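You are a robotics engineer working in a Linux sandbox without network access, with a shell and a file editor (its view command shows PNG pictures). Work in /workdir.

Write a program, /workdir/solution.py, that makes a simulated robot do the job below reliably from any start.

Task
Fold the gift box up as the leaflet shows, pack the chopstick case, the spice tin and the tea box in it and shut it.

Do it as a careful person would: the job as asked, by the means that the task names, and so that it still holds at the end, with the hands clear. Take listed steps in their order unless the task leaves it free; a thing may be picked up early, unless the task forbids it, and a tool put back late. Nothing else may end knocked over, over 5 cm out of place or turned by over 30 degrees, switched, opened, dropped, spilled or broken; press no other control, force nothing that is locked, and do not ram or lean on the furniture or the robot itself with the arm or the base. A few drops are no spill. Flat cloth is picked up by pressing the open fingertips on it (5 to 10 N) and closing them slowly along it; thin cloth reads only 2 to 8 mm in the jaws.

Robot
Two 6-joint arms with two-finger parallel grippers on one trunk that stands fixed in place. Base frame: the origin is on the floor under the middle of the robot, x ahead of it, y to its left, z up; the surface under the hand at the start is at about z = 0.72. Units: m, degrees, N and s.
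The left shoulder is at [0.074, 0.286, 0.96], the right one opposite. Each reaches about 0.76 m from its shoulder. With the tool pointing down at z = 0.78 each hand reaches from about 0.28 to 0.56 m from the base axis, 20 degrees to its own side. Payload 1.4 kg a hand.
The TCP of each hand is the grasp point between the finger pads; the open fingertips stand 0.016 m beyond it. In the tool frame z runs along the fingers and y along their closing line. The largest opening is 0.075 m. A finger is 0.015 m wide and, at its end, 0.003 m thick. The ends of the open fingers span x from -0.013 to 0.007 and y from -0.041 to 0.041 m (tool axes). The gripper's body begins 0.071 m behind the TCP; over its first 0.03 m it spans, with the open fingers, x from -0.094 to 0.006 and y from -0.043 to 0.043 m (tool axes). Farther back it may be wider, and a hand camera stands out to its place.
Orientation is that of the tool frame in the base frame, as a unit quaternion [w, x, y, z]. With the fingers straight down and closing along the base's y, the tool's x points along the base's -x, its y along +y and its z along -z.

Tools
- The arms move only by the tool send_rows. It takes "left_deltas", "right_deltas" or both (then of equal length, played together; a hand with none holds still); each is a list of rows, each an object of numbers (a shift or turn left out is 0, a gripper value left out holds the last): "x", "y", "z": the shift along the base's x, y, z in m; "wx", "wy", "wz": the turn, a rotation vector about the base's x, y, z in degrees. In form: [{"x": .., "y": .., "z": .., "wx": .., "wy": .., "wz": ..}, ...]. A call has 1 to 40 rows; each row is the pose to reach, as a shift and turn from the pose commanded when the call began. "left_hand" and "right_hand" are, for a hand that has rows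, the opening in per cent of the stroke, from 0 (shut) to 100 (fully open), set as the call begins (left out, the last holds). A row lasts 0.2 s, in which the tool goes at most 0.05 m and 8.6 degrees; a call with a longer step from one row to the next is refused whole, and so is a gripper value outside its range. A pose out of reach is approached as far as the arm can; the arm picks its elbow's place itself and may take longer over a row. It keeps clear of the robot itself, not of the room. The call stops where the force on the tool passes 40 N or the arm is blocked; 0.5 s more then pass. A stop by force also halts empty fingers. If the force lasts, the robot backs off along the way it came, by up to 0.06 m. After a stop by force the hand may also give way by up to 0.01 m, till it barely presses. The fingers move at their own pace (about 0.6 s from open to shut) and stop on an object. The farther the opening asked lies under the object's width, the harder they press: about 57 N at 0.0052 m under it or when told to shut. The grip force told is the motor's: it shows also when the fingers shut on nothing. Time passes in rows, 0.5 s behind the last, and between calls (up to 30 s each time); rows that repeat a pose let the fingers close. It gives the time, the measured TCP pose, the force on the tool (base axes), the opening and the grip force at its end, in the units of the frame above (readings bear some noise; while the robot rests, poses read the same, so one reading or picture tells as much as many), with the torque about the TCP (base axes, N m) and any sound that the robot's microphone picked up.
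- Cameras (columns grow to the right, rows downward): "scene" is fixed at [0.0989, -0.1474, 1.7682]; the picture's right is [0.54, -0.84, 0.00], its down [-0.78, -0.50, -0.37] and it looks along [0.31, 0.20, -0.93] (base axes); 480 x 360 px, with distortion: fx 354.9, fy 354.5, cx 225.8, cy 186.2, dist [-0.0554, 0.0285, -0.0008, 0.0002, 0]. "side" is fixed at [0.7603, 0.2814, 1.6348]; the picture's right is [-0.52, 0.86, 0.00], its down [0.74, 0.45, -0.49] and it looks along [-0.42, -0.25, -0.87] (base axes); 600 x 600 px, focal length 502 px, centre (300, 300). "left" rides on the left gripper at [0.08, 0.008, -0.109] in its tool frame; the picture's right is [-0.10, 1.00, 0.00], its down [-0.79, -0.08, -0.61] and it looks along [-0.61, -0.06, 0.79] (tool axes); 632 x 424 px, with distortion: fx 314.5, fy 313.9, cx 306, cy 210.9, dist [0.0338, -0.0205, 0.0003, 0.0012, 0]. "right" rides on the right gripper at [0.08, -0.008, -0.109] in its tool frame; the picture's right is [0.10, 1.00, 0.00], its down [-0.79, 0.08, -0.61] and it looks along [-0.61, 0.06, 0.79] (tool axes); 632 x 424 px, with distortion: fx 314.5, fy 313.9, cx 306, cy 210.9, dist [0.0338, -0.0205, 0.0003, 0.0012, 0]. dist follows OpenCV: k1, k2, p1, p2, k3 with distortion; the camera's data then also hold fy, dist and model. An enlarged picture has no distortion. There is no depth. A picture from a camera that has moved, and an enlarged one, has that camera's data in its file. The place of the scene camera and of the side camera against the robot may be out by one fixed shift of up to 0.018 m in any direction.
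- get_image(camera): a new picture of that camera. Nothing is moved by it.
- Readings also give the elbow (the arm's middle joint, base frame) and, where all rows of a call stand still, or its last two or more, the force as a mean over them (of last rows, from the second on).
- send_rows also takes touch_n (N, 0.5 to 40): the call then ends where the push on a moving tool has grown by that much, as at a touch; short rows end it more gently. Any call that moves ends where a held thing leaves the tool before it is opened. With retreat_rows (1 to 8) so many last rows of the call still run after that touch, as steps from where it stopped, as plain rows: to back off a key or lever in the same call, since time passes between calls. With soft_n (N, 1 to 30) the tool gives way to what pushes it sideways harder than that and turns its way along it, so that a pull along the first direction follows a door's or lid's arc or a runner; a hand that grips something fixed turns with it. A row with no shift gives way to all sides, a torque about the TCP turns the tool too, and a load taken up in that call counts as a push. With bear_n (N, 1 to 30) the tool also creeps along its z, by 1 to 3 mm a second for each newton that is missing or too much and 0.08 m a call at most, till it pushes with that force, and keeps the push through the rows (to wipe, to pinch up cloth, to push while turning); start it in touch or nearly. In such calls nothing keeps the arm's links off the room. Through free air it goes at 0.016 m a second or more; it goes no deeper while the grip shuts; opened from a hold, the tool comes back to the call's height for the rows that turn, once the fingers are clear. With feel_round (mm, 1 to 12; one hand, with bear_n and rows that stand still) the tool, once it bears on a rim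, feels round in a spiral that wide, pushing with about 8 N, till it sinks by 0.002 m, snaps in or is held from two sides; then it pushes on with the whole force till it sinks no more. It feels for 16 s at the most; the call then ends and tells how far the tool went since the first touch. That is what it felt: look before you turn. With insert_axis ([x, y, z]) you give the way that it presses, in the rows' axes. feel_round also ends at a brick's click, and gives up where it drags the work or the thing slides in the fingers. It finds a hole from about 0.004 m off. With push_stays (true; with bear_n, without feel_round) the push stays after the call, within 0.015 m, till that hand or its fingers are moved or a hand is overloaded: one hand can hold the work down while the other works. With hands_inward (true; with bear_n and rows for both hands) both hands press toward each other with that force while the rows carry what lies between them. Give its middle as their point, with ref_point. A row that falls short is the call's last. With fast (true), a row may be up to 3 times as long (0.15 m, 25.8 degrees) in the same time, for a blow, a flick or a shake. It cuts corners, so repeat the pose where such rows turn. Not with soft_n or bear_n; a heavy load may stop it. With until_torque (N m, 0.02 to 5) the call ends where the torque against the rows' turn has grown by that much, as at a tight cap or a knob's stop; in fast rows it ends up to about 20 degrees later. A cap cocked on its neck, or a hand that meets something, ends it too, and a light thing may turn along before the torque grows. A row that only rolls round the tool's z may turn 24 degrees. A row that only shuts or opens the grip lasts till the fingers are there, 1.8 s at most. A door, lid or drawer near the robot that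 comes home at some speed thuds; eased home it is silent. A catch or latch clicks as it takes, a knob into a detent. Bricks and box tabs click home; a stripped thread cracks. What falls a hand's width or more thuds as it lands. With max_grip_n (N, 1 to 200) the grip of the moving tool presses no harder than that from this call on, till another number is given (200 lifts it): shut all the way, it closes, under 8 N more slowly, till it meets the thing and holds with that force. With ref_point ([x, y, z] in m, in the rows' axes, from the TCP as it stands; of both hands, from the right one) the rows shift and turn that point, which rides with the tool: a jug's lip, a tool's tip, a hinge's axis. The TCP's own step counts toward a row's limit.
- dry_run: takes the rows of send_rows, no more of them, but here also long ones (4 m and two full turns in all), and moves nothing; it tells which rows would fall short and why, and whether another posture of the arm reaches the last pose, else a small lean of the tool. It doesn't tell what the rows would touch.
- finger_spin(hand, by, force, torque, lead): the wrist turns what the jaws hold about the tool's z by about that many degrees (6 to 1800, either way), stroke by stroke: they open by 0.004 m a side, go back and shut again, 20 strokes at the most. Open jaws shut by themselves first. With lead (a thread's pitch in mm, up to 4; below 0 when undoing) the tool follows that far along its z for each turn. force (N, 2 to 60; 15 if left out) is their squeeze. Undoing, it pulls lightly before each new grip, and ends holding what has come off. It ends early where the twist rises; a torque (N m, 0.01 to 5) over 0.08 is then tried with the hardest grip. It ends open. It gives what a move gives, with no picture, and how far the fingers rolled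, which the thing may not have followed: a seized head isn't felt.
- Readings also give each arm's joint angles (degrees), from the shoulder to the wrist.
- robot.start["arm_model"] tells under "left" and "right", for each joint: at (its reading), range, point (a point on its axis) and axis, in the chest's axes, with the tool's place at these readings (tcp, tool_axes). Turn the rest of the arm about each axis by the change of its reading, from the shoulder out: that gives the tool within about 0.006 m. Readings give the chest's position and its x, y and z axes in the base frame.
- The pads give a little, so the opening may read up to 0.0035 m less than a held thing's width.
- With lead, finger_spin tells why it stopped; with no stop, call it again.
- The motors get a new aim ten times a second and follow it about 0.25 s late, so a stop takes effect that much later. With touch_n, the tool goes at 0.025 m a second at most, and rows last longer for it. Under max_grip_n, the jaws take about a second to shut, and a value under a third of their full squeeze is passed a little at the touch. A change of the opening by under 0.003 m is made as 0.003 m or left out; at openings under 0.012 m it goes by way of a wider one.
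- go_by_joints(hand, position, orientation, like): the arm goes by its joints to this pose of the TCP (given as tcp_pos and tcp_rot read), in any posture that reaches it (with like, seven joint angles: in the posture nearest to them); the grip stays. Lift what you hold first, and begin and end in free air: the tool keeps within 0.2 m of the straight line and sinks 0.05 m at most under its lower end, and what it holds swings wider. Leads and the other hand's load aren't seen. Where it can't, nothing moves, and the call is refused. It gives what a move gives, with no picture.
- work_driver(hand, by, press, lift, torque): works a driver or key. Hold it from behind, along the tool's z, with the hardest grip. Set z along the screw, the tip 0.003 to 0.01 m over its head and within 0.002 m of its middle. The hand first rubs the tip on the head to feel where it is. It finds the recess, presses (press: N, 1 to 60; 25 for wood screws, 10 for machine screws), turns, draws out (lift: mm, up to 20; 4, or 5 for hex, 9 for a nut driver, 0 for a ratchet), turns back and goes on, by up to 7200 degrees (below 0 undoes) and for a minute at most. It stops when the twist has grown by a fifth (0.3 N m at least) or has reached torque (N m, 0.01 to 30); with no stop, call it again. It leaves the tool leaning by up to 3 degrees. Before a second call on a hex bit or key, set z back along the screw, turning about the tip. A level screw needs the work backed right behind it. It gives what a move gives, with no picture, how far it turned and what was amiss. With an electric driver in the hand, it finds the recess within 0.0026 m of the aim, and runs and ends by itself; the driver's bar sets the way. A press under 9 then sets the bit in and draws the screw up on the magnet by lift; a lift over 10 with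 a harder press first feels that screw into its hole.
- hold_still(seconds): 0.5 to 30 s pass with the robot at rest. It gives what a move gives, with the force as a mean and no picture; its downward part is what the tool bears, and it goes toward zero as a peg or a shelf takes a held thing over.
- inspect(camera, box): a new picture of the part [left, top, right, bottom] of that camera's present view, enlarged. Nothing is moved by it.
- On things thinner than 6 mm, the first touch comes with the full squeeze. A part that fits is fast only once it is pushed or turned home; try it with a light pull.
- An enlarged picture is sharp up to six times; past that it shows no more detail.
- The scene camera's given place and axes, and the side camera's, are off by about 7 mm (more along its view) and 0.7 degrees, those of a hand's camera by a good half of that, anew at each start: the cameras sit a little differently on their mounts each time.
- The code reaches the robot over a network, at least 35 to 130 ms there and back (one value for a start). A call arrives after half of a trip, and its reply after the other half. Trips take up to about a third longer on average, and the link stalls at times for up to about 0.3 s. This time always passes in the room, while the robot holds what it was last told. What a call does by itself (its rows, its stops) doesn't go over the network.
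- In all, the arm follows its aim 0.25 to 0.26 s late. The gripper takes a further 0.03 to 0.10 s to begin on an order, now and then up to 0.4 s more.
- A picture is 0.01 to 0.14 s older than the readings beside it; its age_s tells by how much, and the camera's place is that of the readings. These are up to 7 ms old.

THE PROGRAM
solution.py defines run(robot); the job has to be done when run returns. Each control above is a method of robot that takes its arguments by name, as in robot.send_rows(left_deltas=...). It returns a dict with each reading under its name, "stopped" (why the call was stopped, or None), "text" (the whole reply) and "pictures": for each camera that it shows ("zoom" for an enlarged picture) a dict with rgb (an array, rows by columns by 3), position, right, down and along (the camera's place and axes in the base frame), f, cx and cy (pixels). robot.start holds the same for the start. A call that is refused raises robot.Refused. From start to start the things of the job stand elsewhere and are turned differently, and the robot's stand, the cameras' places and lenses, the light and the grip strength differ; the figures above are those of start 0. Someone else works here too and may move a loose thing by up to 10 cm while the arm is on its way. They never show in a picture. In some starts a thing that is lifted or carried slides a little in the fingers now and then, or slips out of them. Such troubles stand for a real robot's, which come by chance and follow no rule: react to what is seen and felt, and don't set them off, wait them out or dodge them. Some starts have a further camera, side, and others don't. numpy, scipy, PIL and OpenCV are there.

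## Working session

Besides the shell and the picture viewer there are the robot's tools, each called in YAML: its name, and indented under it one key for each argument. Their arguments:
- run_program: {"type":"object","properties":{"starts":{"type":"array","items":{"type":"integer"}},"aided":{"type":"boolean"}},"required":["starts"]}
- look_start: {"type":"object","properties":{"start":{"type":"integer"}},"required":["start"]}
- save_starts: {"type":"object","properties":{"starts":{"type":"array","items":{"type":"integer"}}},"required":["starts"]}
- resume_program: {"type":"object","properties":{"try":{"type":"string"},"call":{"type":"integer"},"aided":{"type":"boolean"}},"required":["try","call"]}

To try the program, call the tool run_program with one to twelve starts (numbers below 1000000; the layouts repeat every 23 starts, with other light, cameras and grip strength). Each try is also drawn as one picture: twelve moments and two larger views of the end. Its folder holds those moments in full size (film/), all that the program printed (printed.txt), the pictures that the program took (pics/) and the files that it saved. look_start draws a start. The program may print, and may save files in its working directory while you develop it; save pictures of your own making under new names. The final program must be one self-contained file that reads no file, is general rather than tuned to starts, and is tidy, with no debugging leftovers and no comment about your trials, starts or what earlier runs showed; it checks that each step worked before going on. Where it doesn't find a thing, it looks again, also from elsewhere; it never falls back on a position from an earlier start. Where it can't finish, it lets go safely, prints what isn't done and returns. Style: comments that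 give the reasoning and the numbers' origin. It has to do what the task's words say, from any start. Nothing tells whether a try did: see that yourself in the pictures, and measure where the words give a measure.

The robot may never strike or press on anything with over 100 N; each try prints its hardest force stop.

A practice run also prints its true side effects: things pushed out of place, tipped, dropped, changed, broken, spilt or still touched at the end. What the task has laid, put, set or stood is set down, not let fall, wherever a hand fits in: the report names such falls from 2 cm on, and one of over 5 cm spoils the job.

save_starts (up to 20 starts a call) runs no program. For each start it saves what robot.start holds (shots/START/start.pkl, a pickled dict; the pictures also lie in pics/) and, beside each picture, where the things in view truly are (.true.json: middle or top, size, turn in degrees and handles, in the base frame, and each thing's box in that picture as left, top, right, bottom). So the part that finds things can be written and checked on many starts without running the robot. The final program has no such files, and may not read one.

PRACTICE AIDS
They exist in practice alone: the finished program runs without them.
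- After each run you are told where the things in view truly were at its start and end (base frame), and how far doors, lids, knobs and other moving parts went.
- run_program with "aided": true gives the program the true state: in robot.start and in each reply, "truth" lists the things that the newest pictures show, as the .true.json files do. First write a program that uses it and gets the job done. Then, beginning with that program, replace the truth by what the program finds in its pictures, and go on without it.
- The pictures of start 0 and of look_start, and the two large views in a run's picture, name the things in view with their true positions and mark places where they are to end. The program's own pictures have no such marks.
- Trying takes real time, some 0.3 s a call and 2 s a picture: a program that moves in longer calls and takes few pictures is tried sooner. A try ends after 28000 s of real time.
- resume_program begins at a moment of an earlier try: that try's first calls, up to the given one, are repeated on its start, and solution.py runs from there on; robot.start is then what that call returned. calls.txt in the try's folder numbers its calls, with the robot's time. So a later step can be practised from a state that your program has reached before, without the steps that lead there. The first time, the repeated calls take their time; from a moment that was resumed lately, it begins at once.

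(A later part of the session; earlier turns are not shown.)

```bash
cd /workdir && cat src/a_geometry.py src/b_shapes.py src/c_vision.py
```

```text
import contextlib
import copy
import heapq
import itertools
import re

import cv2
import numpy as np
from scipy import ndimage
from scipy.optimize import least_squares
from scipy.spatial import ConvexHull, cKDTree
from scipy.spatial.transform import Rotation

rad, deg, norm = np.radians, np.degrees, np.linalg.norm
UP = np.array([0, 0, 1.])
TABLE = .72


class Failed(Exception):
    """A step did not work."""


def vec(*v):
    return np.array(v + (0,) * (3 - len(v)), float)


def mm(*v):
    return vec(*v) / 1e3


def unit(v):
    return np.asarray(v, float) / (norm(v, axis=-1, keepdims=True) + 1e-12)


def cos_sin(degrees):
    return np.cos(rad(degrees)), np.sin(rad(degrees))


def rotm(degrees):
    return cv2.Rodrigues(rad(np.asarray(degrees, float)))[0]


def rotv(R):
    return deg(Rotation.from_matrix(R[:3, :3]).as_rotvec())


def axes(z, x):
    """The rotation with this z axis whose x axis comes nearest to x."""
    z = unit(z)
    x = unit(x - z * np.dot(x, z))
    return np.column_stack([x, np.cross(z, x), z])


def pose(p, R=np.eye(3)):
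    T = np.eye(4)
    T[:3, :3], T[:3, 3] = R, p
    return T


def turn(point, axis, degrees):
    R = rotm(np.multiply(axis, degrees))
    return pose(point - R @ point, R)


def inv(T):
    return pose(-T[:3, :3].T @ T[:3, 3], T[:3, :3].T)


def apply(T, p):
    return np.asarray(p, float) @ T[:3, :3].T + T[:3, 3]


def blend(A, B, t):
    return pose(A[:3, 3] + t * (B - A)[:3, 3], rotm(t * rotv(B @ inv(A))) @ A[:3, :3])


def gap(A, B):
    """Distance and angle between two poses."""
    return norm((A - B)[:3, 3]), norm(rotv(A @ inv(B)))


def raised(T, height):
    return pose(height * UP) @ T


def mirrored(half):
    return half + [(-x, y) for x, y in half[::-1] if x]


SIDE = {-1: 'left', 1: 'right'}
END = {-1: 'front', 1: 'back'}
PANELS = {
    'base': (None, (0, 0), mirrored([(90.7, -56), (90.7, 56)])),
    'front wall': ('base', (0, -1), mirrored([(0, -107), (5, -108.2), (9, -111.7), (11, -117.6), (88.4, -117.6),
                                              (88.4, -56)])),
    'back wall': ('base', (0, 1), mirrored([(88.4, 56), (88.4, 117.9)])),
    'lid': ('back wall', (0, 1), mirrored([(82.6, 117.9), (82.6, 227.6)])),
    'tuck flap': ('lid', (0, 1), mirrored([(78.6, 227.6), (78.6, 261), (76.9, 269.3), (72.2, 276.4), (65, 281.1),
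                                           (56.6, 282.8)]))}
PANELS.update({
    f'{side} {name}': (parent, (s, 0), [(s * x, y) for x, y in outline][::s])
    for s, side in SIDE.items() for name, parent, outline in (
        ('front ear', 'front wall',
         [(88.4, -115.8), (116, -114), (140, -100.3), (140, -63), (137, -58.7), (88.4, -58.5)]),
        ('back ear', 'back wall', [(88.4, 58.5), (137, 58.7), (140, 63), (140, 100.3), (116, 114), (88.4, 115.8)]),
        ('outer wall', 'base', [(90.7, -56.3), (152.7, -56.6), (152.7, 56.6), (90.7, 56.3)]),
        ('wall top', f'{side} outer wall', [(152.7, -53.7), (157.6, -53.7), (157.6, 53.7), (152.7, 53.7)]),
        ('inner wall', f'{side} wall top', [(157.6, -53.7), (218, -50.5), (218, 50.5), (157.6, 53.7)]),
        ('lid wing', 'lid', [(82.6, 119.5), (95, 122.3), (102.8, 126.4), (109.6, 131.5), (117.5, 139.4),
                             (124.6, 148.3), (131, 157), (136, 166), (136, 203), (82.6, 222)]))})
GOODS = {'chopstick case': (130, 28, 17), 'spice tin': (70, 44, 18), 'tea box': (80, 46, 18)}


class Solid:
    """Flat panels joined by hinges. T is its pose, None until it has been seen."""

    def __init__(self, name, panels, thick, angle):
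        self.name, self.panels, self.thick = name, panels, thick / 1e3
        self.T, self.angle = None, dict.fromkeys(panels, angle)
        outlines = [np.array(outline) / 1e3 for _, _, outline in panels.values()]
        self.corners = [np.c_[outline, [self.thick / 2] * len(outline)] for outline in outlines]
        self.hulls = [ConvexHull(outline).equations for outline in outlines]
        rim, skin = [], []
        for k, corners in enumerate(self.corners):
            for a, b in zip(corners, np.roll(corners, -1, 0)):
                n = int(norm(b - a) / .004)
                rim += [(k, a + (b - a) * (i + .5) / n, np.cross(unit(b - a), UP)) for i in range(n)]
            xs, ys, zs = [np.linspace(c.min(), c.max(), int(np.ptp(c) / .01) + 2) for c in corners.T]
            skin += [(k, (x, y, zs[0])) for x in xs for y in ys]
        self.rim, self.skin = ([np.array(column) for column in zip(*rows)] for rows in (rim, skin))
        beyond = self.rim[1] + .0005 * self.rim[2]
        self.cut = ~np.any([self.within(hull, beyond) for hull in self.hulls], 0)

    @staticmethod
    def within(hull, points):
        return (points[:, :2] @ hull[:, :2].T + hull[:, 2]).max(1) < 0

    def posed(self, T=None, angles={}):
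        other = copy.copy(self)
        other.T, other.angle = self.T if T is None else T, {**self.angle, **angles}
        return other

    def frames(self):
        """For each panel, the pose that takes it from the flat pattern to its place."""
        frames = {}
        for name, (parent, out, outline) in self.panels.items():
            hinge = mm(*out) * min(np.dot(outline, out)) + self.thick / 2 * UP
            frames[name] = frames.get(parent, self.T) @ turn(hinge, (out[1], -out[0], 0), self.angle[name])
        return frames

    def place(self, panels, points):
        F = np.array(list(self.frames().values()))[panels]
        return np.einsum('nij,nj->ni', F[:, :3, :3], points) + F[:, :3, 3]

    def cloud(self):
        return self.place(*self.skin)

    def hit(self, eye, rays):
        """How far along each ray the first panel is met."""
        first = np.full(len(rays), np.inf)
        for F, hull in zip(self.frames().values(), self.hulls):
            start, way = apply(inv(F), eye), rays @ F[:3, :3]
            t = (self.thick / 2 - start[2]) / (way[:, 2] + 1e-12)
            first = np.where((t > 0) & (t < first) & self.within(hull, start + t[:, None] * way), t, first)
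        return first


class Item(Solid):
    """A block: a top face with four sides folded down from it. T lies in the middle of the top."""

    def __init__(self, name):
        x, y, h = np.multiply(GOODS[name], (.5, .5, 1))
        panels = {'top': (None, (0, 0), mirrored([(x, -y), (x, y)]))}
        for s in (-1, 1):
            panels['end', s] = ('top', (s, 0), s * np.array([(x, -y), (x + h, -y), (x + h, y), (x, y)]))
            panels['flank', s] = ('top', (0, s), s * np.array(mirrored([(x, y), (x, y + h)])))
        super().__init__(name, panels, 0, -90)
        self.length, self.width, self.height = mm(*GOODS[name])


class View:
    """A picture and the pose T of its camera (x right, y down, z along)."""

    def __init__(self, picture):
        self.rgb = cv2.GaussianBlur(picture['rgb'].astype('f4'), (0, 0), .8)
        self.size = np.array(self.rgb.shape[1::-1])
        self.T = pose(picture['position'], axes(picture['along'], picture['right']))
        self.f = np.array([picture['f'], picture.get('fy', picture['f'])])
        self.centre = np.array([picture['cx'], picture['cy']]) - .5
        self.dist = np.asarray(picture.get('dist', np.zeros(5)), float)
        self.clear = np.ones(self.rgb.shape[:2], 'f4')

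    def project(self, points, T=None):
        X = apply(inv(self.T if T is None else T), points)
        x, y = (X[..., i] / np.maximum(X[..., 2], 1e-3) for i in (0, 1))
        r = np.minimum(x * x + y * y, 2)
        k1, k2, p1, p2, _ = self.dist
        k, xy = 1 + k1 * r + k2 * r * r, np.clip(2 * x * y, -2, 2)
        return self.centre + self.f * np.stack([x * k + p1 * xy + p2 * (r + 2 * np.minimum(x * x, 2)),
                                                y * k + p2 * xy + p1 * (r + 2 * np.minimum(y * y, 2))], -1)

    def rays(self, pixels):
        flat = cv2.undistortPoints(((pixels - self.centre) / self.f).reshape(-1, 1, 2), np.eye(3), self.dist)
        return unit(np.c_[flat[:, 0], np.ones(len(flat))]) @ self.T[:3, :3].T

    @staticmethod
    def at(image, pixels):
        return ndimage.map_coordinates(image, [pixels[..., 1], pixels[..., 0]], order=1, output='f4')

    def wood(self):
        """The table's colour in this camera."""
        pixels = self.project(table_grid(vec(.55, 0, TABLE), (.25, .45), .01))
        colours = np.stack([self.at(self.rgb[..., i], pixels) for i in range(3)], -1)
        colours = colours[colours[..., 0] > 1.6 * colours[..., 2] + 5]
        if len(colours) < 50:
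            raise Failed('the table is not in view')
        return np.median(colours, 0)

    def balance(self, wood):
        r, g, b = cv2.split((self.rgb * (1, .67, .37) / wood).astype('f4'))
        self.warmth = (r - b) / (r + b + .05)
        self.tint = (g - .476 * r - .524 * b) / (r + g + b + .15)
        self.red = r - .5 * b

    def hide(self, centres, radii):
        """Mark what the arms' spheres cover."""
        ring = np.transpose(cos_sin(np.arange(0, 360, 30)))
        for centre, radius in zip(centres, radii):
            if apply(inv(self.T), centre)[2] > radius + .015:
                across = axes(centre - self.T[:3, 3], self.T[:3, 0])[:, :2]
                outline = self.project(centre + radius * ring @ across.T)
                cv2.fillPoly(self.clear, [np.clip(outline, -9999, 9999).astype('i4')], 0)

    def colour(self, thing):
        """From 1, where a pixel has this thing's colour, to -1, where it surely has not."""
        if thing.name == 'gift box':
            return np.interp(self.warmth, (-.15, .02, .15, .3), (1, 0, 0, -1))
        if thing.name == 'chopstick case':
            level = np.where(self.warmth > .1, np.interp(self.tint, (-.09, -.02), (1, -1)), -1)
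        else:
            own = (self.warmth > .42) == (thing.name == 'spice tin')
            level = np.minimum(np.interp(self.tint, (.01, .045), (-1, 1)), np.where(own, 1, -.3))
        stroke = 2 * round(.0025 * self.f[0] / norm((self.T - thing.T)[:3, 3])) + 1
        return cv2.morphologyEx(level, cv2.MORPH_CLOSE, np.ones((stroke, stroke)))

    def find_edges(self, thing, pixels, normals, outline, reach):
        """Along each normal: how many pixels off the thing's colour ends, and whether it does."""
        steps = np.arange(-reach - 3, reach + 3.1, .5)
        lines = pixels[:, None] + steps[:, None] * normals[:, None]
        if isinstance(thing, Item):
            level = -self.at(self.colour(thing), lines)
            valid = (level[:, :-12] < .2) & (level[:, 12:] > .5)
        else:
            level, warmth = self.at(self.red, lines), self.at(self.warmth, lines)
            inner, outer = warmth[:, :-12], warmth[:, 12:]
            valid = (inner < 0) & np.where(outline[:, None], outer > .15, warmth[:, 8:-4] > inner + .05)
        slope, steps = level[:, 7:-5] - level[:, 5:-7], steps[6:-6]
        peak = slope >= ndimage.maximum_filter1d(slope, 3, mode='constant', cval=np.inf)
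        score = slope * (valid & peak) * (1 - .5 * (steps / reach) ** 2)
        best = np.clip(score.argmax(1), 1, len(steps) - 2)
        a, b, c = (slope[np.arange(len(best)), best + i] for i in (-1, 0, 1))
        return steps[best] + np.clip((a - c) / np.minimum(a - 2 * b + c, -1e-9), -2, 2) / 4, score.max(1) > .006

    def edges(self, thing, screen=None):
        """The edge points of thing that should show: panel, place in the pattern, pixel, normal, on outline."""
        (panels, points, outward), eye = thing.rim, self.T[:3, 3]
        P = thing.place(panels, points)
        out, face = ((thing.place(panels, points + d) - P) for d in (outward, UP))
        facing, front = ((unit(eye - P) * d).sum(1) for d in (out, face))
        pixels = self.project(P)
        normals = unit(self.project(P + 1e-3 * np.cross(face, out)) - pixels)[:, ::-1] * (-1, 1) * np.sign(front)[:, None]
        inner = P - .0015 * out - eye
        seen = (thing.hit(eye, inner) > 1 - 1e-6) & (self.at(self.clear, pixels) > .99) & (abs(front) > .05)
        if screen:
            seen &= screen.hit(eye, P + .003 * (out + UP) - eye) > 1
        outline = np.isinf(thing.hit(eye, self.rays(pixels + 1.5 * normals))) & np.isinf(
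            thing.hit(eye, self.rays(pixels + (3 + .002 * self.f[0] / norm(inner, axis=1))[:, None] * normals)))
        use = seen & (outline | thing.cut & (facing > .3) & (thing.thick > 0))
        points = points + np.outer(np.sign(front) * ~(outline & (facing > 0)), thing.thick / 2 * UP)
        panels, points = panels[use], points[use]
        return panels, points, self.project(thing.place(panels, points)), normals[use], outline[use]


def table_grid(centre, half, step):
    x, y = (np.arange(-round(h / step), round(h / step) + 1) * step for h in half)
    return centre + np.stack(np.meshgrid(x, y, 0, indexing='ij'), -1)[:, :, 0]


def search(views, thing, half, yaws, step=.003):
    """Slide and turn thing over the table to where its outline covers most of its colour."""
    centre = thing.T[:3, 3]
    faces = [apply(F, corners) for F, corners in zip(thing.frames().values(), thing.corners)]
    size = round(1.2 * norm(np.vstack(faces) - centre, axis=1).max() / step) + 4
    grid = table_grid(centre, np.add(half, size * step), step)
    maps = [view.at(view.colour(thing) * view.clear, view.project(grid)) for view in views]
    best = -np.inf, None
    for yaw in yaws:
        spin, total = turn(centre, UP, yaw), 0
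        for view, seen in zip(views, maps):
            eye, shadow = view.T[:3, 3], np.zeros((2 * size + 1,) * 2, 'f4')
            for face in faces:
                rays = apply(spin, face) - eye
                cast = eye - centre + rays * (centre[2] - eye[2]) / np.minimum(rays[:, 2:], -.01)
                cv2.fillPoly(shadow, [np.round(cast[:, 1::-1] / step + size).astype('i4')], 1)
            total = total + cv2.matchTemplate(seen, shadow, cv2.TM_CCORR) / shadow.sum()
        i, j = np.unravel_index(total.argmax(), total.shape)
        if total[i, j] > best[0]:
            best = total[i, j], pose(grid[i + size, j + size] - centre) @ spin @ thing.T
    return thing.posed(best[1]), best[0]


def scan(views, box, guesses):
    """The box with those of the guessed hinge angles that the pictures bear out best: edge points that show,
    less 0.4 for each that should, plus the card (less the wood) that the model covers, in 5 mm cells."""
    cards = [view.colour(box) * view.clear / (.005 * view.f[0] / norm((view.T - box.T)[:3, 3])) ** 2 for view in views]

    def agreement(other):
        total = 0
        for view, card in zip(views, cards):
            _, _, pixels, normals, outline = view.edges(other)
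            offset, found = view.find_edges(other, pixels, normals, outline, 4)
            shadow = np.zeros_like(view.clear)
            for F, corners in zip(other.frames().values(), other.corners):
                cv2.fillPoly(shadow, [view.project(apply(F, corners)).round().astype('i4')], 1)
            total += found @ (1 - (offset / 6) ** 2) - .4 * outline.sum() + (shadow * card).sum()
        return total
    return max((box.posed(angles=angles) for angles in guesses), key=agreement)


def fit(views, thing, reaches, loose=(.02, .02, 0, 0, 0, 10), hinges={}, camera=(0,) * 6, screen=None):
    """Pull the model's edges onto those in the pictures. Gives the model, the share of its outline found,
    and the information matrix."""
    spread = np.r_[camera, loose, list(hinges.values())]
    free, mounts = np.flatnonzero(spread), [view.T for view in views]

    def model(x):
        d = np.zeros(len(spread))
        d[free] = x * spread[free]
        angles = {name: thing.angle[name] + change for name, change in zip(hinges, d[12:])}
        return thing.posed(thing.T @ pose(d[6:9], rotm(d[9:12])), angles), pose(d[:3], rotm(d[3:6]))

    x = np.zeros(len(free))
    for reach in reaches:
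        now, nudge = model(x)
        trials = [model(x + 1e-3 * e) for e in np.eye(len(x))]
        rows = []
        for view, mount in zip(views, mounts):
            view.T = mount @ nudge
            panels, points, pixels, normals, outline = view.edges(now, screen)
            J = np.stack([((view.project(other.place(panels, points), mount @ shift) - pixels) * normals).sum(1)
                          for other, shift in trials], 1) * 1e3
            rows.append((J, outline, *view.find_edges(now, pixels, normals, outline, reach)))
        J, outline, offset, found = map(np.concatenate, zip(*rows))
        change, noise = 0 * x, max(reach / 4, .7)
        for _ in range(8):
            weight = found / noise ** 2 / (1 + ((offset - J @ change) / noise) ** 2) ** (1 if reach > 12 else 2)
            information = J.T @ (J * weight[:, None])
            change = np.linalg.solve(information + 10 * np.eye(len(x)), J.T @ (weight * offset) - 10 * x)
        x = x + change
    now, nudge = model(x)
    for view, mount in zip(views, mounts):
        view.T = mount @ nudge
    good = found & (abs(offset - J @ change) < 2)
    now.points, now.share = good.sum(), good[outline].sum() / max(outline.sum(), 1)
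    now.information = information / np.outer(spread[free], spread[free])
    return now


def table_bounds(view):
    """Least x, least y and greatest y of the table top, which is brighter than the floor around it."""
    grid = table_grid(vec(.4, 0, TABLE), (.32, .85), .004)
    pixels = view.project(grid)
    light = np.log(np.maximum(view.at(view.red, pixels), 0) + .05)
    usable = view.at(view.clear, pixels) > .99
    wood = usable & (view.at(view.warmth, pixels) > .3)
    x, y = grid[:, 0, 0], grid[0, :, 1]
    bounds = []
    for axis, way, allowed, band in ((0, 3, x < .42, abs(y) < .4), (1, 3, y < -.3, x > .36), (1, -3, y > .3, x > .36)):
        valid = np.roll(wood, -way, axis) & np.roll(usable, way, axis)
        drop = valid & (np.roll(light, -way, axis) - np.roll(light, way, axis) > .25)
        count, hits = (np.compress(band, m, 1 - axis).sum(1 - axis) for m in (valid, drop))
        share = ndimage.uniform_filter1d(hits / (count + 10), 5) * allowed
        places = (x, y)[axis]
        seen = places[count > 10]
        bounds.append(places[share.argmax()] if share.max() > .5 else seen.min() if way > 0 else seen.max())
    return bounds
```

```bash
cd /workdir && cat src/d_arm.py src/e_rig.py
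```

```text
class Chain:
    """Kinematics of one arm. Of the seven joints listed, the third is fixed."""
    LIVE = [0, 1, 3, 4, 5, 6]

    def __init__(self, start, hand):
        model, chest = start['arm_model'][hand], np.array(start['chest position'])
        self.at, self.range, self.point, self.axis = (
            np.array(model[key], float)[self.LIVE] for key in ('at', 'range', 'point', 'axis'))
        self.point, self.axis = self.point + chest, unit(self.axis)
        self.range[2, 0] = 18
        x, _, z = np.array(model['tool_axes'])
        self.tool = pose(model['tcp'] + chest, axes(z, x))

    def links(self, q):
        """The TCP's pose, and a point on and the direction of each joint's axis."""
        T, points, directions = np.eye(4), [], []
        for point, axis, angle in zip(self.point, self.axis, q - self.at):
            points.append(apply(T, point))
            directions.append(T[:3, :3] @ axis)
            T = T @ turn(point, axis, angle)
        return T @ self.tool, np.array(points), np.array(directions)

    def jacobian(self, q):
        T, points, directions = self.links(q)
        return T, np.vstack([np.cross(directions, T[:3, 3] - points).T, directions.T])

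    def solve(self, goal, q, zero):
        """Damped least squares; a radian counts as 0.2 m. Gives the joints and what is left to go."""
        scale, (low, high) = np.array([1, 1, 1, .2, .2, .2]), self.range.T + zero
        for _ in range(40):
            T, J = self.jacobian(q)
            error = np.r_[(goal - T)[:3, 3], rad(rotv(goal @ inv(T)))] * scale
            if norm(error) < 2e-4:
                break
            J = J * scale[:, None]
            for _ in range(2):
                step = deg(J.T @ np.linalg.solve(J @ J.T + 1e-4 * np.eye(6), error))
                J = J * np.where(step > 0, q < high, q > low)
            if abs(step).max() < .005:
                break
            q = np.clip(q + step * min(1, 25 / abs(step).max()), low, high)
        return q, norm(error)


TIP = pose(.016 * UP)
STIFF = rad([80, 80, 80, 15, 10, 10])
RUB = np.array([.4, .62, .62, .8, .8, 1])
RUB_LOAD = np.array([0, .09, .08, .3, 1.1, 0])
SAG = np.array([0, -.2, -.12, -.08, 0, 0])
FLEX = np.array([0, .065, .03, .45, .9, 0])
LASH = np.array([.18, .09, .03, .05, .1, .11])
SWEEP = np.array([1, 1, .8, .6, .5, .75])


class Arm:
    GUESS = np.array([0.] * 6 + [0, 0, 0, 0, -.9, 0] + [0] * 6)
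    SPREAD = np.array([1, 1, 1, 4, 3, 3] + [20, 20, 15, .4, .4, 1] + [3, 3, 4, .4, .4, .4])

    def __init__(self, start, s):
        self.s, self.hand = s, SIDE[s]
        self.chain = Chain(start, self.hand)
        self.cal, self.sights = self.GUESS.copy(), []
        self.way, self.force = np.zeros(6), np.zeros(6)
        self.read(start)
        self.sent, self.goal = self.tcp, self.q
        self.mount = inv(self.tcp @ TIP) @ View(start['pictures'][self.hand]).T
        self.park = pose((.25, -.5 * s, .93), axes((.2, .25 * s, -1), vec(-.8, -s)))
        self.load = self.source = None

    def read(self, reply):
        w, x, y, z = reply[self.hand + '_tcp_rot']
        self.tcp = pose(reply[self.hand + '_tcp_pos'], Rotation.from_quat([x, y, z, w]).as_matrix())
        self.q = np.array(reply[self.hand + '_joint angles'])[Chain.LIVE]
        self.width = reply[self.hand + '_grip_width']

    def weight(self, q):
        """Gravity's torque on each joint."""
        T, P, A = self.chain.links(q)
        centres = np.array([P[0], (P[1] + P[2]) / 2, (P[2] + P[3]) / 2, P[4], P[5], apply(T, mm(-35, 0, -85))])
        masses = np.array([0, 1.3, .9, .45, .35, .6])
        lever = np.array([masses[j:] @ (centres[j:] - P[j]) for j in range(6)])
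        return 9.81 * (lever[:, 0] * A[:, 1] - lever[:, 1] * A[:, 0])

    @property
    def base(self):
        return pose(self.cal[6:9] / 1e3) @ turn(self.chain.point[0], self.cal[9:12], 1)

    @property
    def eye(self):
        return self.mount @ pose(self.cal[12:15] / 1e3, rotm(self.cal[15:]))

    def tip_at(self, q, way=0):
        return self.base @ self.chain.links(q + self.cal[:6] + FLEX * self.weight(q) - LASH * way)[0] @ TIP

    @property
    def tip(self):
        return self.tip_at(self.q, self.way)

    @property
    def wanted(self):
        return self.tip_at(self.goal)

    def outward(self, point):
        """The level line from the arm's base to a point."""
        return (point - apply(self.base, self.chain.point[0])) * (1, 1, 0)

    def solve(self, T, near=(35, 45, 80, 50, 90, 0)):
        zero = self.cal[:6]
        q, error = self.chain.solve(inv(self.base) @ T @ inv(TIP), near + zero, zero)
        return q - zero - FLEX * self.weight(q), error

    def room(self, T):
        """Degrees to the nearest joint limit at this pose; -1 if it is out of reach."""
        q, error = self.solve(T)
        return -1 if error > 1e-3 else min((q - self.chain.range[:, 0]).min(), (self.chain.range[:, 1] - q).min())

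    def spheres(self, q, width):
        """Centres and radii of spheres that cover the arm; the first twelve are the fingers."""
        T, P, A = self.chain.links(q + self.cal[:6])
        w = width * 500
        jaw = [(-2, w + 1, -7, 8), (-9, w + 2, -24, 14), (-8, w + 6, -48, 15), (-36, w + 6, -50, 16),
               (-55, w + 8, -66, 18), (-12, w + 8, -68, 18)] + [(x, 25 + w / 2, -88, 22) for x in (-14, -44, -74)]
        hand = np.array([(x, s * y, z, r) for x, y, z, r in jaw for s in (-1, 1)]
                        + [(-14, 0, -88, 22), (-44, 0, -120, 32), (-44, 0, -160, 34), (85, 0, -132, 26)]
                        + [(x, 0, -138, 14) for x in (5, 30, 55)]) / 1e3
        motor = A[4] * np.sign(A[4] @ np.cross(P[4] - P[3], np.cross(UP, P[3] - P[0])))
        links = np.vstack([np.linspace(P[4] + .06 * motor, P[4], 3), (P[3] + P[4]) / 2,
                           np.linspace(P[3], P[2], 6), np.linspace(P[2], P[1], 6)[1:4]])
        return (np.vstack([apply(self.base @ T @ TIP, hand[:, :3]), apply(self.base, links)]),
                np.r_[hand[:, 3], [.04] * len(links)])

    def calibrate(self):
        """Fit the arm's errors to its sights of the blank. Gives each sight's misfit in standard deviations."""
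        def misfit(cal):
            self.cal = cal
            errors, base, eye = [(cal - self.GUESS) / self.SPREAD], self.base, TIP @ self.eye
            for q, T, weights in self.sights:
                E = inv(T) @ base @ self.chain.links(q + cal[:6])[0] @ eye
                e = weights @ np.r_[E[:3, 3], rotv(E)]
                errors.append(e / (1 + e @ e / 30) ** .25)
            return np.concatenate(errors)
        best = least_squares(misfit, self.cal, method='lm', xtol=1e-4, ftol=1e-4).x
        return norm(misfit(best)[18:].reshape(-1, 6), axis=1)


class Rig:
    """Both arms and the cameras, and what they know of the table."""

    def __init__(self, robot):
        self.robot, self.heard = robot, []
        self.arm = {s: Arm(robot.start, s) for s in SIDE}
        self.both = tuple(self.arm.values())
        self.box = Solid('gift box', PANELS, 1.6, 0.)
        self.items = {name: Item(name) for name in GOODS}
        self.scene, self.skew, self.wood = View(robot.start['pictures']['scene']), np.eye(4), {}
        self.bounds = None

    @property
    def home(self):
        return mm(*np.mean([a.cal[6:8] for a in self.both], 0))

    @property
    def site(self):
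        return vec(max(self.home[0] + .385, self.bounds[0] + .1), self.home[1], TABLE)

    def call(self, control, **arguments):
        try:
            reply = getattr(self.robot, control)(**arguments)
        except self.robot.Refused as refusal:
            raise Failed(str(refusal))
        self.heard += re.findall(r'\w+', ' '.join(re.findall(r'heard:(.*)', reply['text'])))
        if 'left_tcp_pos' in reply:
            for a in self.both:
                a.read(reply)
        return reply

    def move(self, paths, speed=.18, spin=40, jaws={}, rest=1, squeeze=None):
        marks = {}
        for a, path in paths.items():
            path = [m if isinstance(m, tuple) else (m,) for m in (path if isinstance(path, list) else [path])]
            marks[a] = [(a.wanted, a.force)] + [(T, np.concatenate([*load, np.zeros(6)])[:6]) for T, *load in path]
        steps = {a: [] for a in paths}
        for i in range(max(map(len, marks.values())) - 1):
            legs = {a: (m + m[-1:] * (i + 1))[i:i + 2] for a, m in marks.items()}
            longest = np.max([(*gap(A, B), norm(G - F)) for (A, F), (B, G) in legs.values()], 0)
            count = max(1, int(np.ceil(max(longest / (speed, spin, 25)) / .2)))
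            for a, ((A, F), (B, G)) in legs.items():
                steps[a] += [(blend(A, B, t), F + t * (G - F)) for t in np.arange(1, count + 1) / count]
        rows, ends = {a: [] for a in paths}, {}
        for a in paths:
            q, way = a.goal, a.way
            stuck = q if a.force.any() else a.q - LASH * way
            for T, F in steps[a]:
                q, error = a.solve(T, q)
                if error > 3e-3:
                    raise Failed(f'the {a.hand} hand cannot reach')
                going = abs(q - stuck) > .12
                way, stuck = np.where(going, np.sign(q - stuck), way), np.where(going, q, stuck)
                wrench = np.r_[F[:3], F[3:] + np.cross(T[:3, :3] @ TIP[:3, 3], F[:3])]
                lead = a.chain.jacobian(q)[1].T @ wrench / STIFF + way * (RUB + RUB_LOAD * abs(a.weight(q)) + LASH)
                rows[a].append(a.chain.links(q + SAG + lead)[0])
            rows[a] += rows[a][-1:] * rest
            ends[a] = q, way, F
        for a in paths:
            a.goal, a.way, a.force = ends[a]
        options = {a.hand + '_hand': float(np.clip(width / .075 * 100, 0, 100)) for a, width in jaws.items()}
        self.play(rows, dict(options, max_grip_n=squeeze) if squeeze else options)

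    def play(self, rows, options):
        count = max(map(len, rows.values()))
        rows = {a: rows.get(a, [a.sent] * count) for a in self.both if a in rows or a.force.any()}
        queue = [[a.sent for a in rows]]
        for row in zip(*rows.values()):
            last = queue[-1]
            parts = int(np.max([np.divide(gap(A, B), (.049, 8.4)) for A, B in zip(last, row)])) + 1
            queue += [[blend(A, B, (i + 1) / parts) for A, B in zip(last, row)] for i in range(parts)]
        batch = dict(zip(rows, zip(*queue[1:41])))
        keys = 'x', 'y', 'z', 'wx', 'wy', 'wz'
        reply = self.call('send_rows', **options, **{
            a.hand + '_deltas': [dict(zip(keys, np.r_[(T - a.sent)[:3, 3], rotv(T @ inv(a.sent))].tolist()))
                                 for T in poses] for a, poses in batch.items()})
        stopped, done = reply['stopped'], 40
        for a in self.both:
            a.sent = a.tcp if stopped else batch.get(a, [a.sent])[-1]
        if stopped and 'held thing left' in stopped and not any(a.load for a in rows):
            row = re.search(r'row (\d+)', stopped)
            done = int(row[1]) if row else done
        elif stopped or 'out of reach' in reply['text']:
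            for a in self.both:
                a.sent, a.goal, a.force = a.tcp, a.q, np.zeros(6)
            raise Failed(stopped or 'a hand fell short')
        if queue[done + 1:]:
            self.play(dict(zip(rows, map(list, zip(*queue[done + 1:])))), options)

    def confirm(self, a, limit):
        """A fingertip that stays over so many mm from its aim has jammed on something, or slipped off it."""
        if gap(a.tip, a.wanted)[0] > limit / 1e3:
            raise Failed(f'the {a.hand} hand is off its path')

    def set_jaws(self, a, width, squeeze=None, rest=2):
        self.move({a: (a.wanted, a.force)}, jaws={a: width}, squeeze=squeeze, rest=rest)

    def grip(self, a, squeeze):
        """Shut the jaws, and wait till they stand."""
        for _ in range(8):
            width = a.width
            self.set_jaws(a, 0, squeeze)
            if a.width > width - .0005:
                return

    def gauge(self, a, width, ignore=None):
        """A function of the joints: the arm's distance to the things, the table, the trunk and the other arm."""
        other = self.arm[-a.s]
        others, sizes = other.spheres(other.q, other.width)
        things = [t for t in (self.box, *self.items.values()) if t.T is not None and t.name != ignore]
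        tree = cKDTree(np.vstack([t.cloud() for t in things] + [vec(0)]))
        trunk = apply(a.base, (0, 0, .855))

        def clearance(q):
            P, r = a.spheres(q, width)
            if a.load:
                ends = np.outer(np.linspace(-.5, .5, 5), vec(a.load.length - a.load.width))
                P, r = np.vstack([P, apply(a.tip_at(q) @ a.load.T, ends)]), np.r_[r, [.03] * 5]
            to_trunk = norm(np.maximum(abs(P - trunk) - (.18, .42, .035), 0), axis=1)
            to_other = (norm(P[:, None] - others, axis=2) - sizes).min(1)
            return np.array([(tree.query(P)[0] - r).min(), (P[:, 2] - r).min() - TABLE,
                             (to_trunk - r).min() - .005, (to_other - r)[12:].min() - .02])
        return clearance

    def reach(self, a, goal, width=None):
        """Go to a pose round all obstacles: the shortest way through a random web of postures."""
        if a.room(goal) < 0:
            raise Failed(f'the {a.hand} hand cannot reach')
        clearance, other = self.gauge(a, max(a.width, width or 0)), self.arm[-a.s]
        nodes, random = [a.goal, a.solve(goal)[0]], np.random.default_rng(0)
        if clearance(nodes[1])[3] < .01 and not other.force.any() and gap(other.wanted, other.park)[0] > .02:
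            self.reach(other, other.park)
            return self.reach(a, goal, width)
        ends = [(q, clearance(q) - .003) for q in nodes]

        def free(q):
            need = np.min([least + max(0, norm((q - end) * SWEEP) - 4) / 1e3 for end, least in ends], 0)
            return (clearance(q) >= np.minimum(need, .018)).all()

        nodes += [a.solve(raised(T, up) @ pose(-back * UP))[0] for T in (a.wanted, goal)
                  for up, back in ((.04, 0), (.09, 0), (0, .05), (.05, .05))] + [a.solve(a.park)[0]]
        for i, j in random.integers(len(nodes), size=(60, 2)):
            q = nodes[i] + random.uniform() * (nodes[j] - nodes[i]) + random.normal(0, (14, 12, 12, 20, 20, 35))
            nodes.append(np.clip(q, *(a.chain.range + (4, -4)).T))
        heap, seen = [(0, 0, 0, [a.goal])], set()
        while heap:
            cost, i, _, path = heapq.heappop(heap)
            leg = np.linspace(nodes[i], path[-1], int(abs((nodes[i] - path[-1]) * SWEEP).max() / 2) + 1, False)
            if i in seen or not all(map(free, leg)):
                continue
            seen.add(i)
            path = path + [*leg[::3][::-1]]
            if i == 1:
                return self.move({a: [a.tip_at(q) for q in path[2:-1]] + [goal]}, .2,
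                                 jaws={} if width is None else {a: width})
            for j in set(range(len(nodes))) - seen:
                heapq.heappush(heap, (cost + norm((nodes[j] - nodes[i]) * SWEEP) + 3, j, i, path))
        raise Failed(f'the {a.hand} hand finds no free way')

    def park(self, *arms):
        for a in arms or self.both:
            if gap(a.wanted, a.park)[0] > .01:
                self.reach(a, a.park)

    def view(self, camera, reply):
        view = View(next(iter(reply['pictures'].values())))
        view.T = next((a.tip @ a.eye for a in self.both if a.hand == camera), self.skew @ view.T)
        if camera not in self.wood:
            self.wood[camera] = view.wood()
        view.balance(self.wood[camera])
        for a in self.both:
            view.hide(*a.spheres(a.q, a.width))
        return view

    def look(self, camera):
        return self.view(camera, self.call('get_image', camera=camera))

    def zoom(self, thing, margin):
        """The scene camera's enlarged picture of a thing and so much around it."""
        points = np.vstack([thing.cloud() + margin * vec(*cos_sin(angle)) for angle in range(0, 360, 45)])
        pixels = self.scene.project(apply(inv(self.skew), points))
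        low = np.clip(pixels.min(0), 0, self.scene.size - 60)
        box = np.r_[low, np.clip(pixels.max(0), low + 60, self.scene.size)]
        return self.view('scene', self.call('inspect', camera='scene', box=box.astype(int).tolist()))

    def watch(self, a, point):
        """A hand camera's picture from 0.32 m, with the point 18 degrees off the tool's axis: above the fingers."""
        out = unit(a.outward(point))
        for lean in .3, .5, .8, 1.2:
            R = axes(lean * out - UP, -out)
            T = pose(point - R @ (vec(-.1, 0, .3) + a.mount[:3, 3]), R)
            if a.room(T) > 8 and self.gauge(a, 0)(a.solve(T)[0])[:3].min() > .02:
                self.reach(a, T, 0)
                break
        return self.look(a.hand)

    def find_blank(self):
        self.move({a: a.park for a in self.both})
        view = self.look('scene')
        self.bounds = table_bounds(view)
        box = search([view], self.box.posed(pose((.45, 0, TABLE))), (.25, .35), range(0, 360, 5), .005)[0]
        view = self.zoom(box, .03)
        given = inv(self.skew) @ view.T
        box = fit([view], box, (20, 12, 6, 4, 3, 3), camera=(.012,) * 3 + (.7,) * 3)
        if box.share < .4:
            raise Failed('the flat box is not in view')
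        self.box, self.skew = box, view.T @ inv(given)

    def sight(self, a):
        view, wide = self.look(a.hand), len(a.sights) < 2
        if wide:
            view.T = self.box.T @ inv(search([view], self.box, (.08, .08), range(-12, 13, 3))[0].T) @ view.T
        box = fit([view], self.box, (40, 30) * wide + (25, 15, 8, 4, 3, 3), (0,) * 6, camera=(.05,) * 3 + (15,) * 3)
        log('sight', box.points, box.share)
        if box.points > 70 and box.share > .5:
            doubt = np.linalg.inv(box.information) + np.diag([.0004] * 3 + [.12] * 3) ** 2
            a.sights.append((a.q + FLEX * a.weight(a.q) - LASH * a.way, view.T,
                             np.linalg.cholesky(np.linalg.inv(doubt)).T))
            a.calibrate()

    def calibrate(self, a):
        random = np.random.default_rng(0)
        for _ in range(4):
            before, middle = self.box.T, apply(self.box.T, mm(0, 50))
            a.sights, poses, clearance = [], [], self.gauge(a, 0)
            while len(poses) < 40:
                c, s = cos_sin(random.uniform(-40, 140))
                R = axes((random.uniform(-.4, .9), a.s * random.uniform(-.3, 1.1), -1), (-c, -a.s * s, 0))
                gaze = R @ (-.4, 0, .9)
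                eye = middle + vec(*random.uniform(-.06, .06, 2)) - gaze * random.uniform(.22, .3)
                T = pose(eye - R @ a.mount[:3, 3], R)
                if gaze[2] < -.6 and T[1, 3] * a.s < .1 and T[0, 3] < .5 and a.room(T) > 12:
                    q = a.solve(T)[0]
                    poses += [(T, q)] * bool(clearance(q).min() > .05)
            tour = [min(poses, key=lambda p: abs(p[1] - a.q).sum())]
            while len(tour) < 8:
                tour.append(max(poses, key=lambda p: min(norm(p[1] - q) for _, q in tour)))
            while tour:
                tour.sort(key=lambda p: -abs(p[1] - a.q).max())
                T = tour.pop()[0]
                if a.room(T) > 4:
                    self.reach(a, T, 0)
                    self.sight(a)
            self.reach(a, a.park)
            self.locate()
            moved, turned = gap(before, self.box.T)
            log('cal', a.hand, a.cal, a.calibrate(), moved * 1e3, turned)
            if moved < .002 and turned < 1 and (a.calibrate() < 8).sum() >= 6:
                return
            a.cal = a.GUESS.copy()
        raise Failed(f'the {a.hand} arm could not be calibrated')

    def locate(self, hinges={}, views=()):
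        """Find the box again, and the angles of these hinges (name: how far each may be out)."""
        box = fit(views or [self.zoom(self.box, .04)], self.box, (24, 16, 10, 6, 4, 3), hinges=hinges)
        if box.share < .5 or box.points < 40:
            raise Failed('the box is not where and as it should be')
        self.box = box



    def study(self, hinges):
        """Look for the box with the hands out of the way: where it was, around that, then from the hands too."""
        self.park()
        with contextlib.suppress(Failed):
            return self.locate(hinges)
        views = [self.zoom(self.box, .14)]
        for a in *self.both, None:
            self.box = search(views, self.box, (.13, .13), range(-48, 49, 4))[0]
            with contextlib.suppress(Failed):
                return self.locate(hinges, views)
            if a:
                views.append(self.watch(a, self.box.T[:3, 3] + .08 * UP))
                self.park(a)
        raise Failed('the box is not to be seen')

    def measure(self, a, point, *scans):
        """Look at a point of the box from a hand as well, and settle each list of guessed hinge angles."""
        self.park(self.arm[-a.s])
        views = [self.watch(a, apply(self.box.T, mm(*point))), self.zoom(self.box, .04)]
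        hinges = dict.fromkeys(('front wall', 'back wall', 'lid', 'tuck flap'), 5)
        self.box = fit(views, self.box, (24, 16, 10, 6, 4), hinges=hinges)
        for guesses in scans:
            self.box = scan(views, self.box, guesses)
            hinges.update(dict.fromkeys(guesses[0], 3))
        self.locate(hinges, views)

    def recheck(self):
        """The box may have been moved while a hand was on its way to it."""
        before = self.box.T
        self.locate()
        if np.greater(gap(before, self.box.T), (.008, 3)).any():
            raise Failed('the box has been moved')
```

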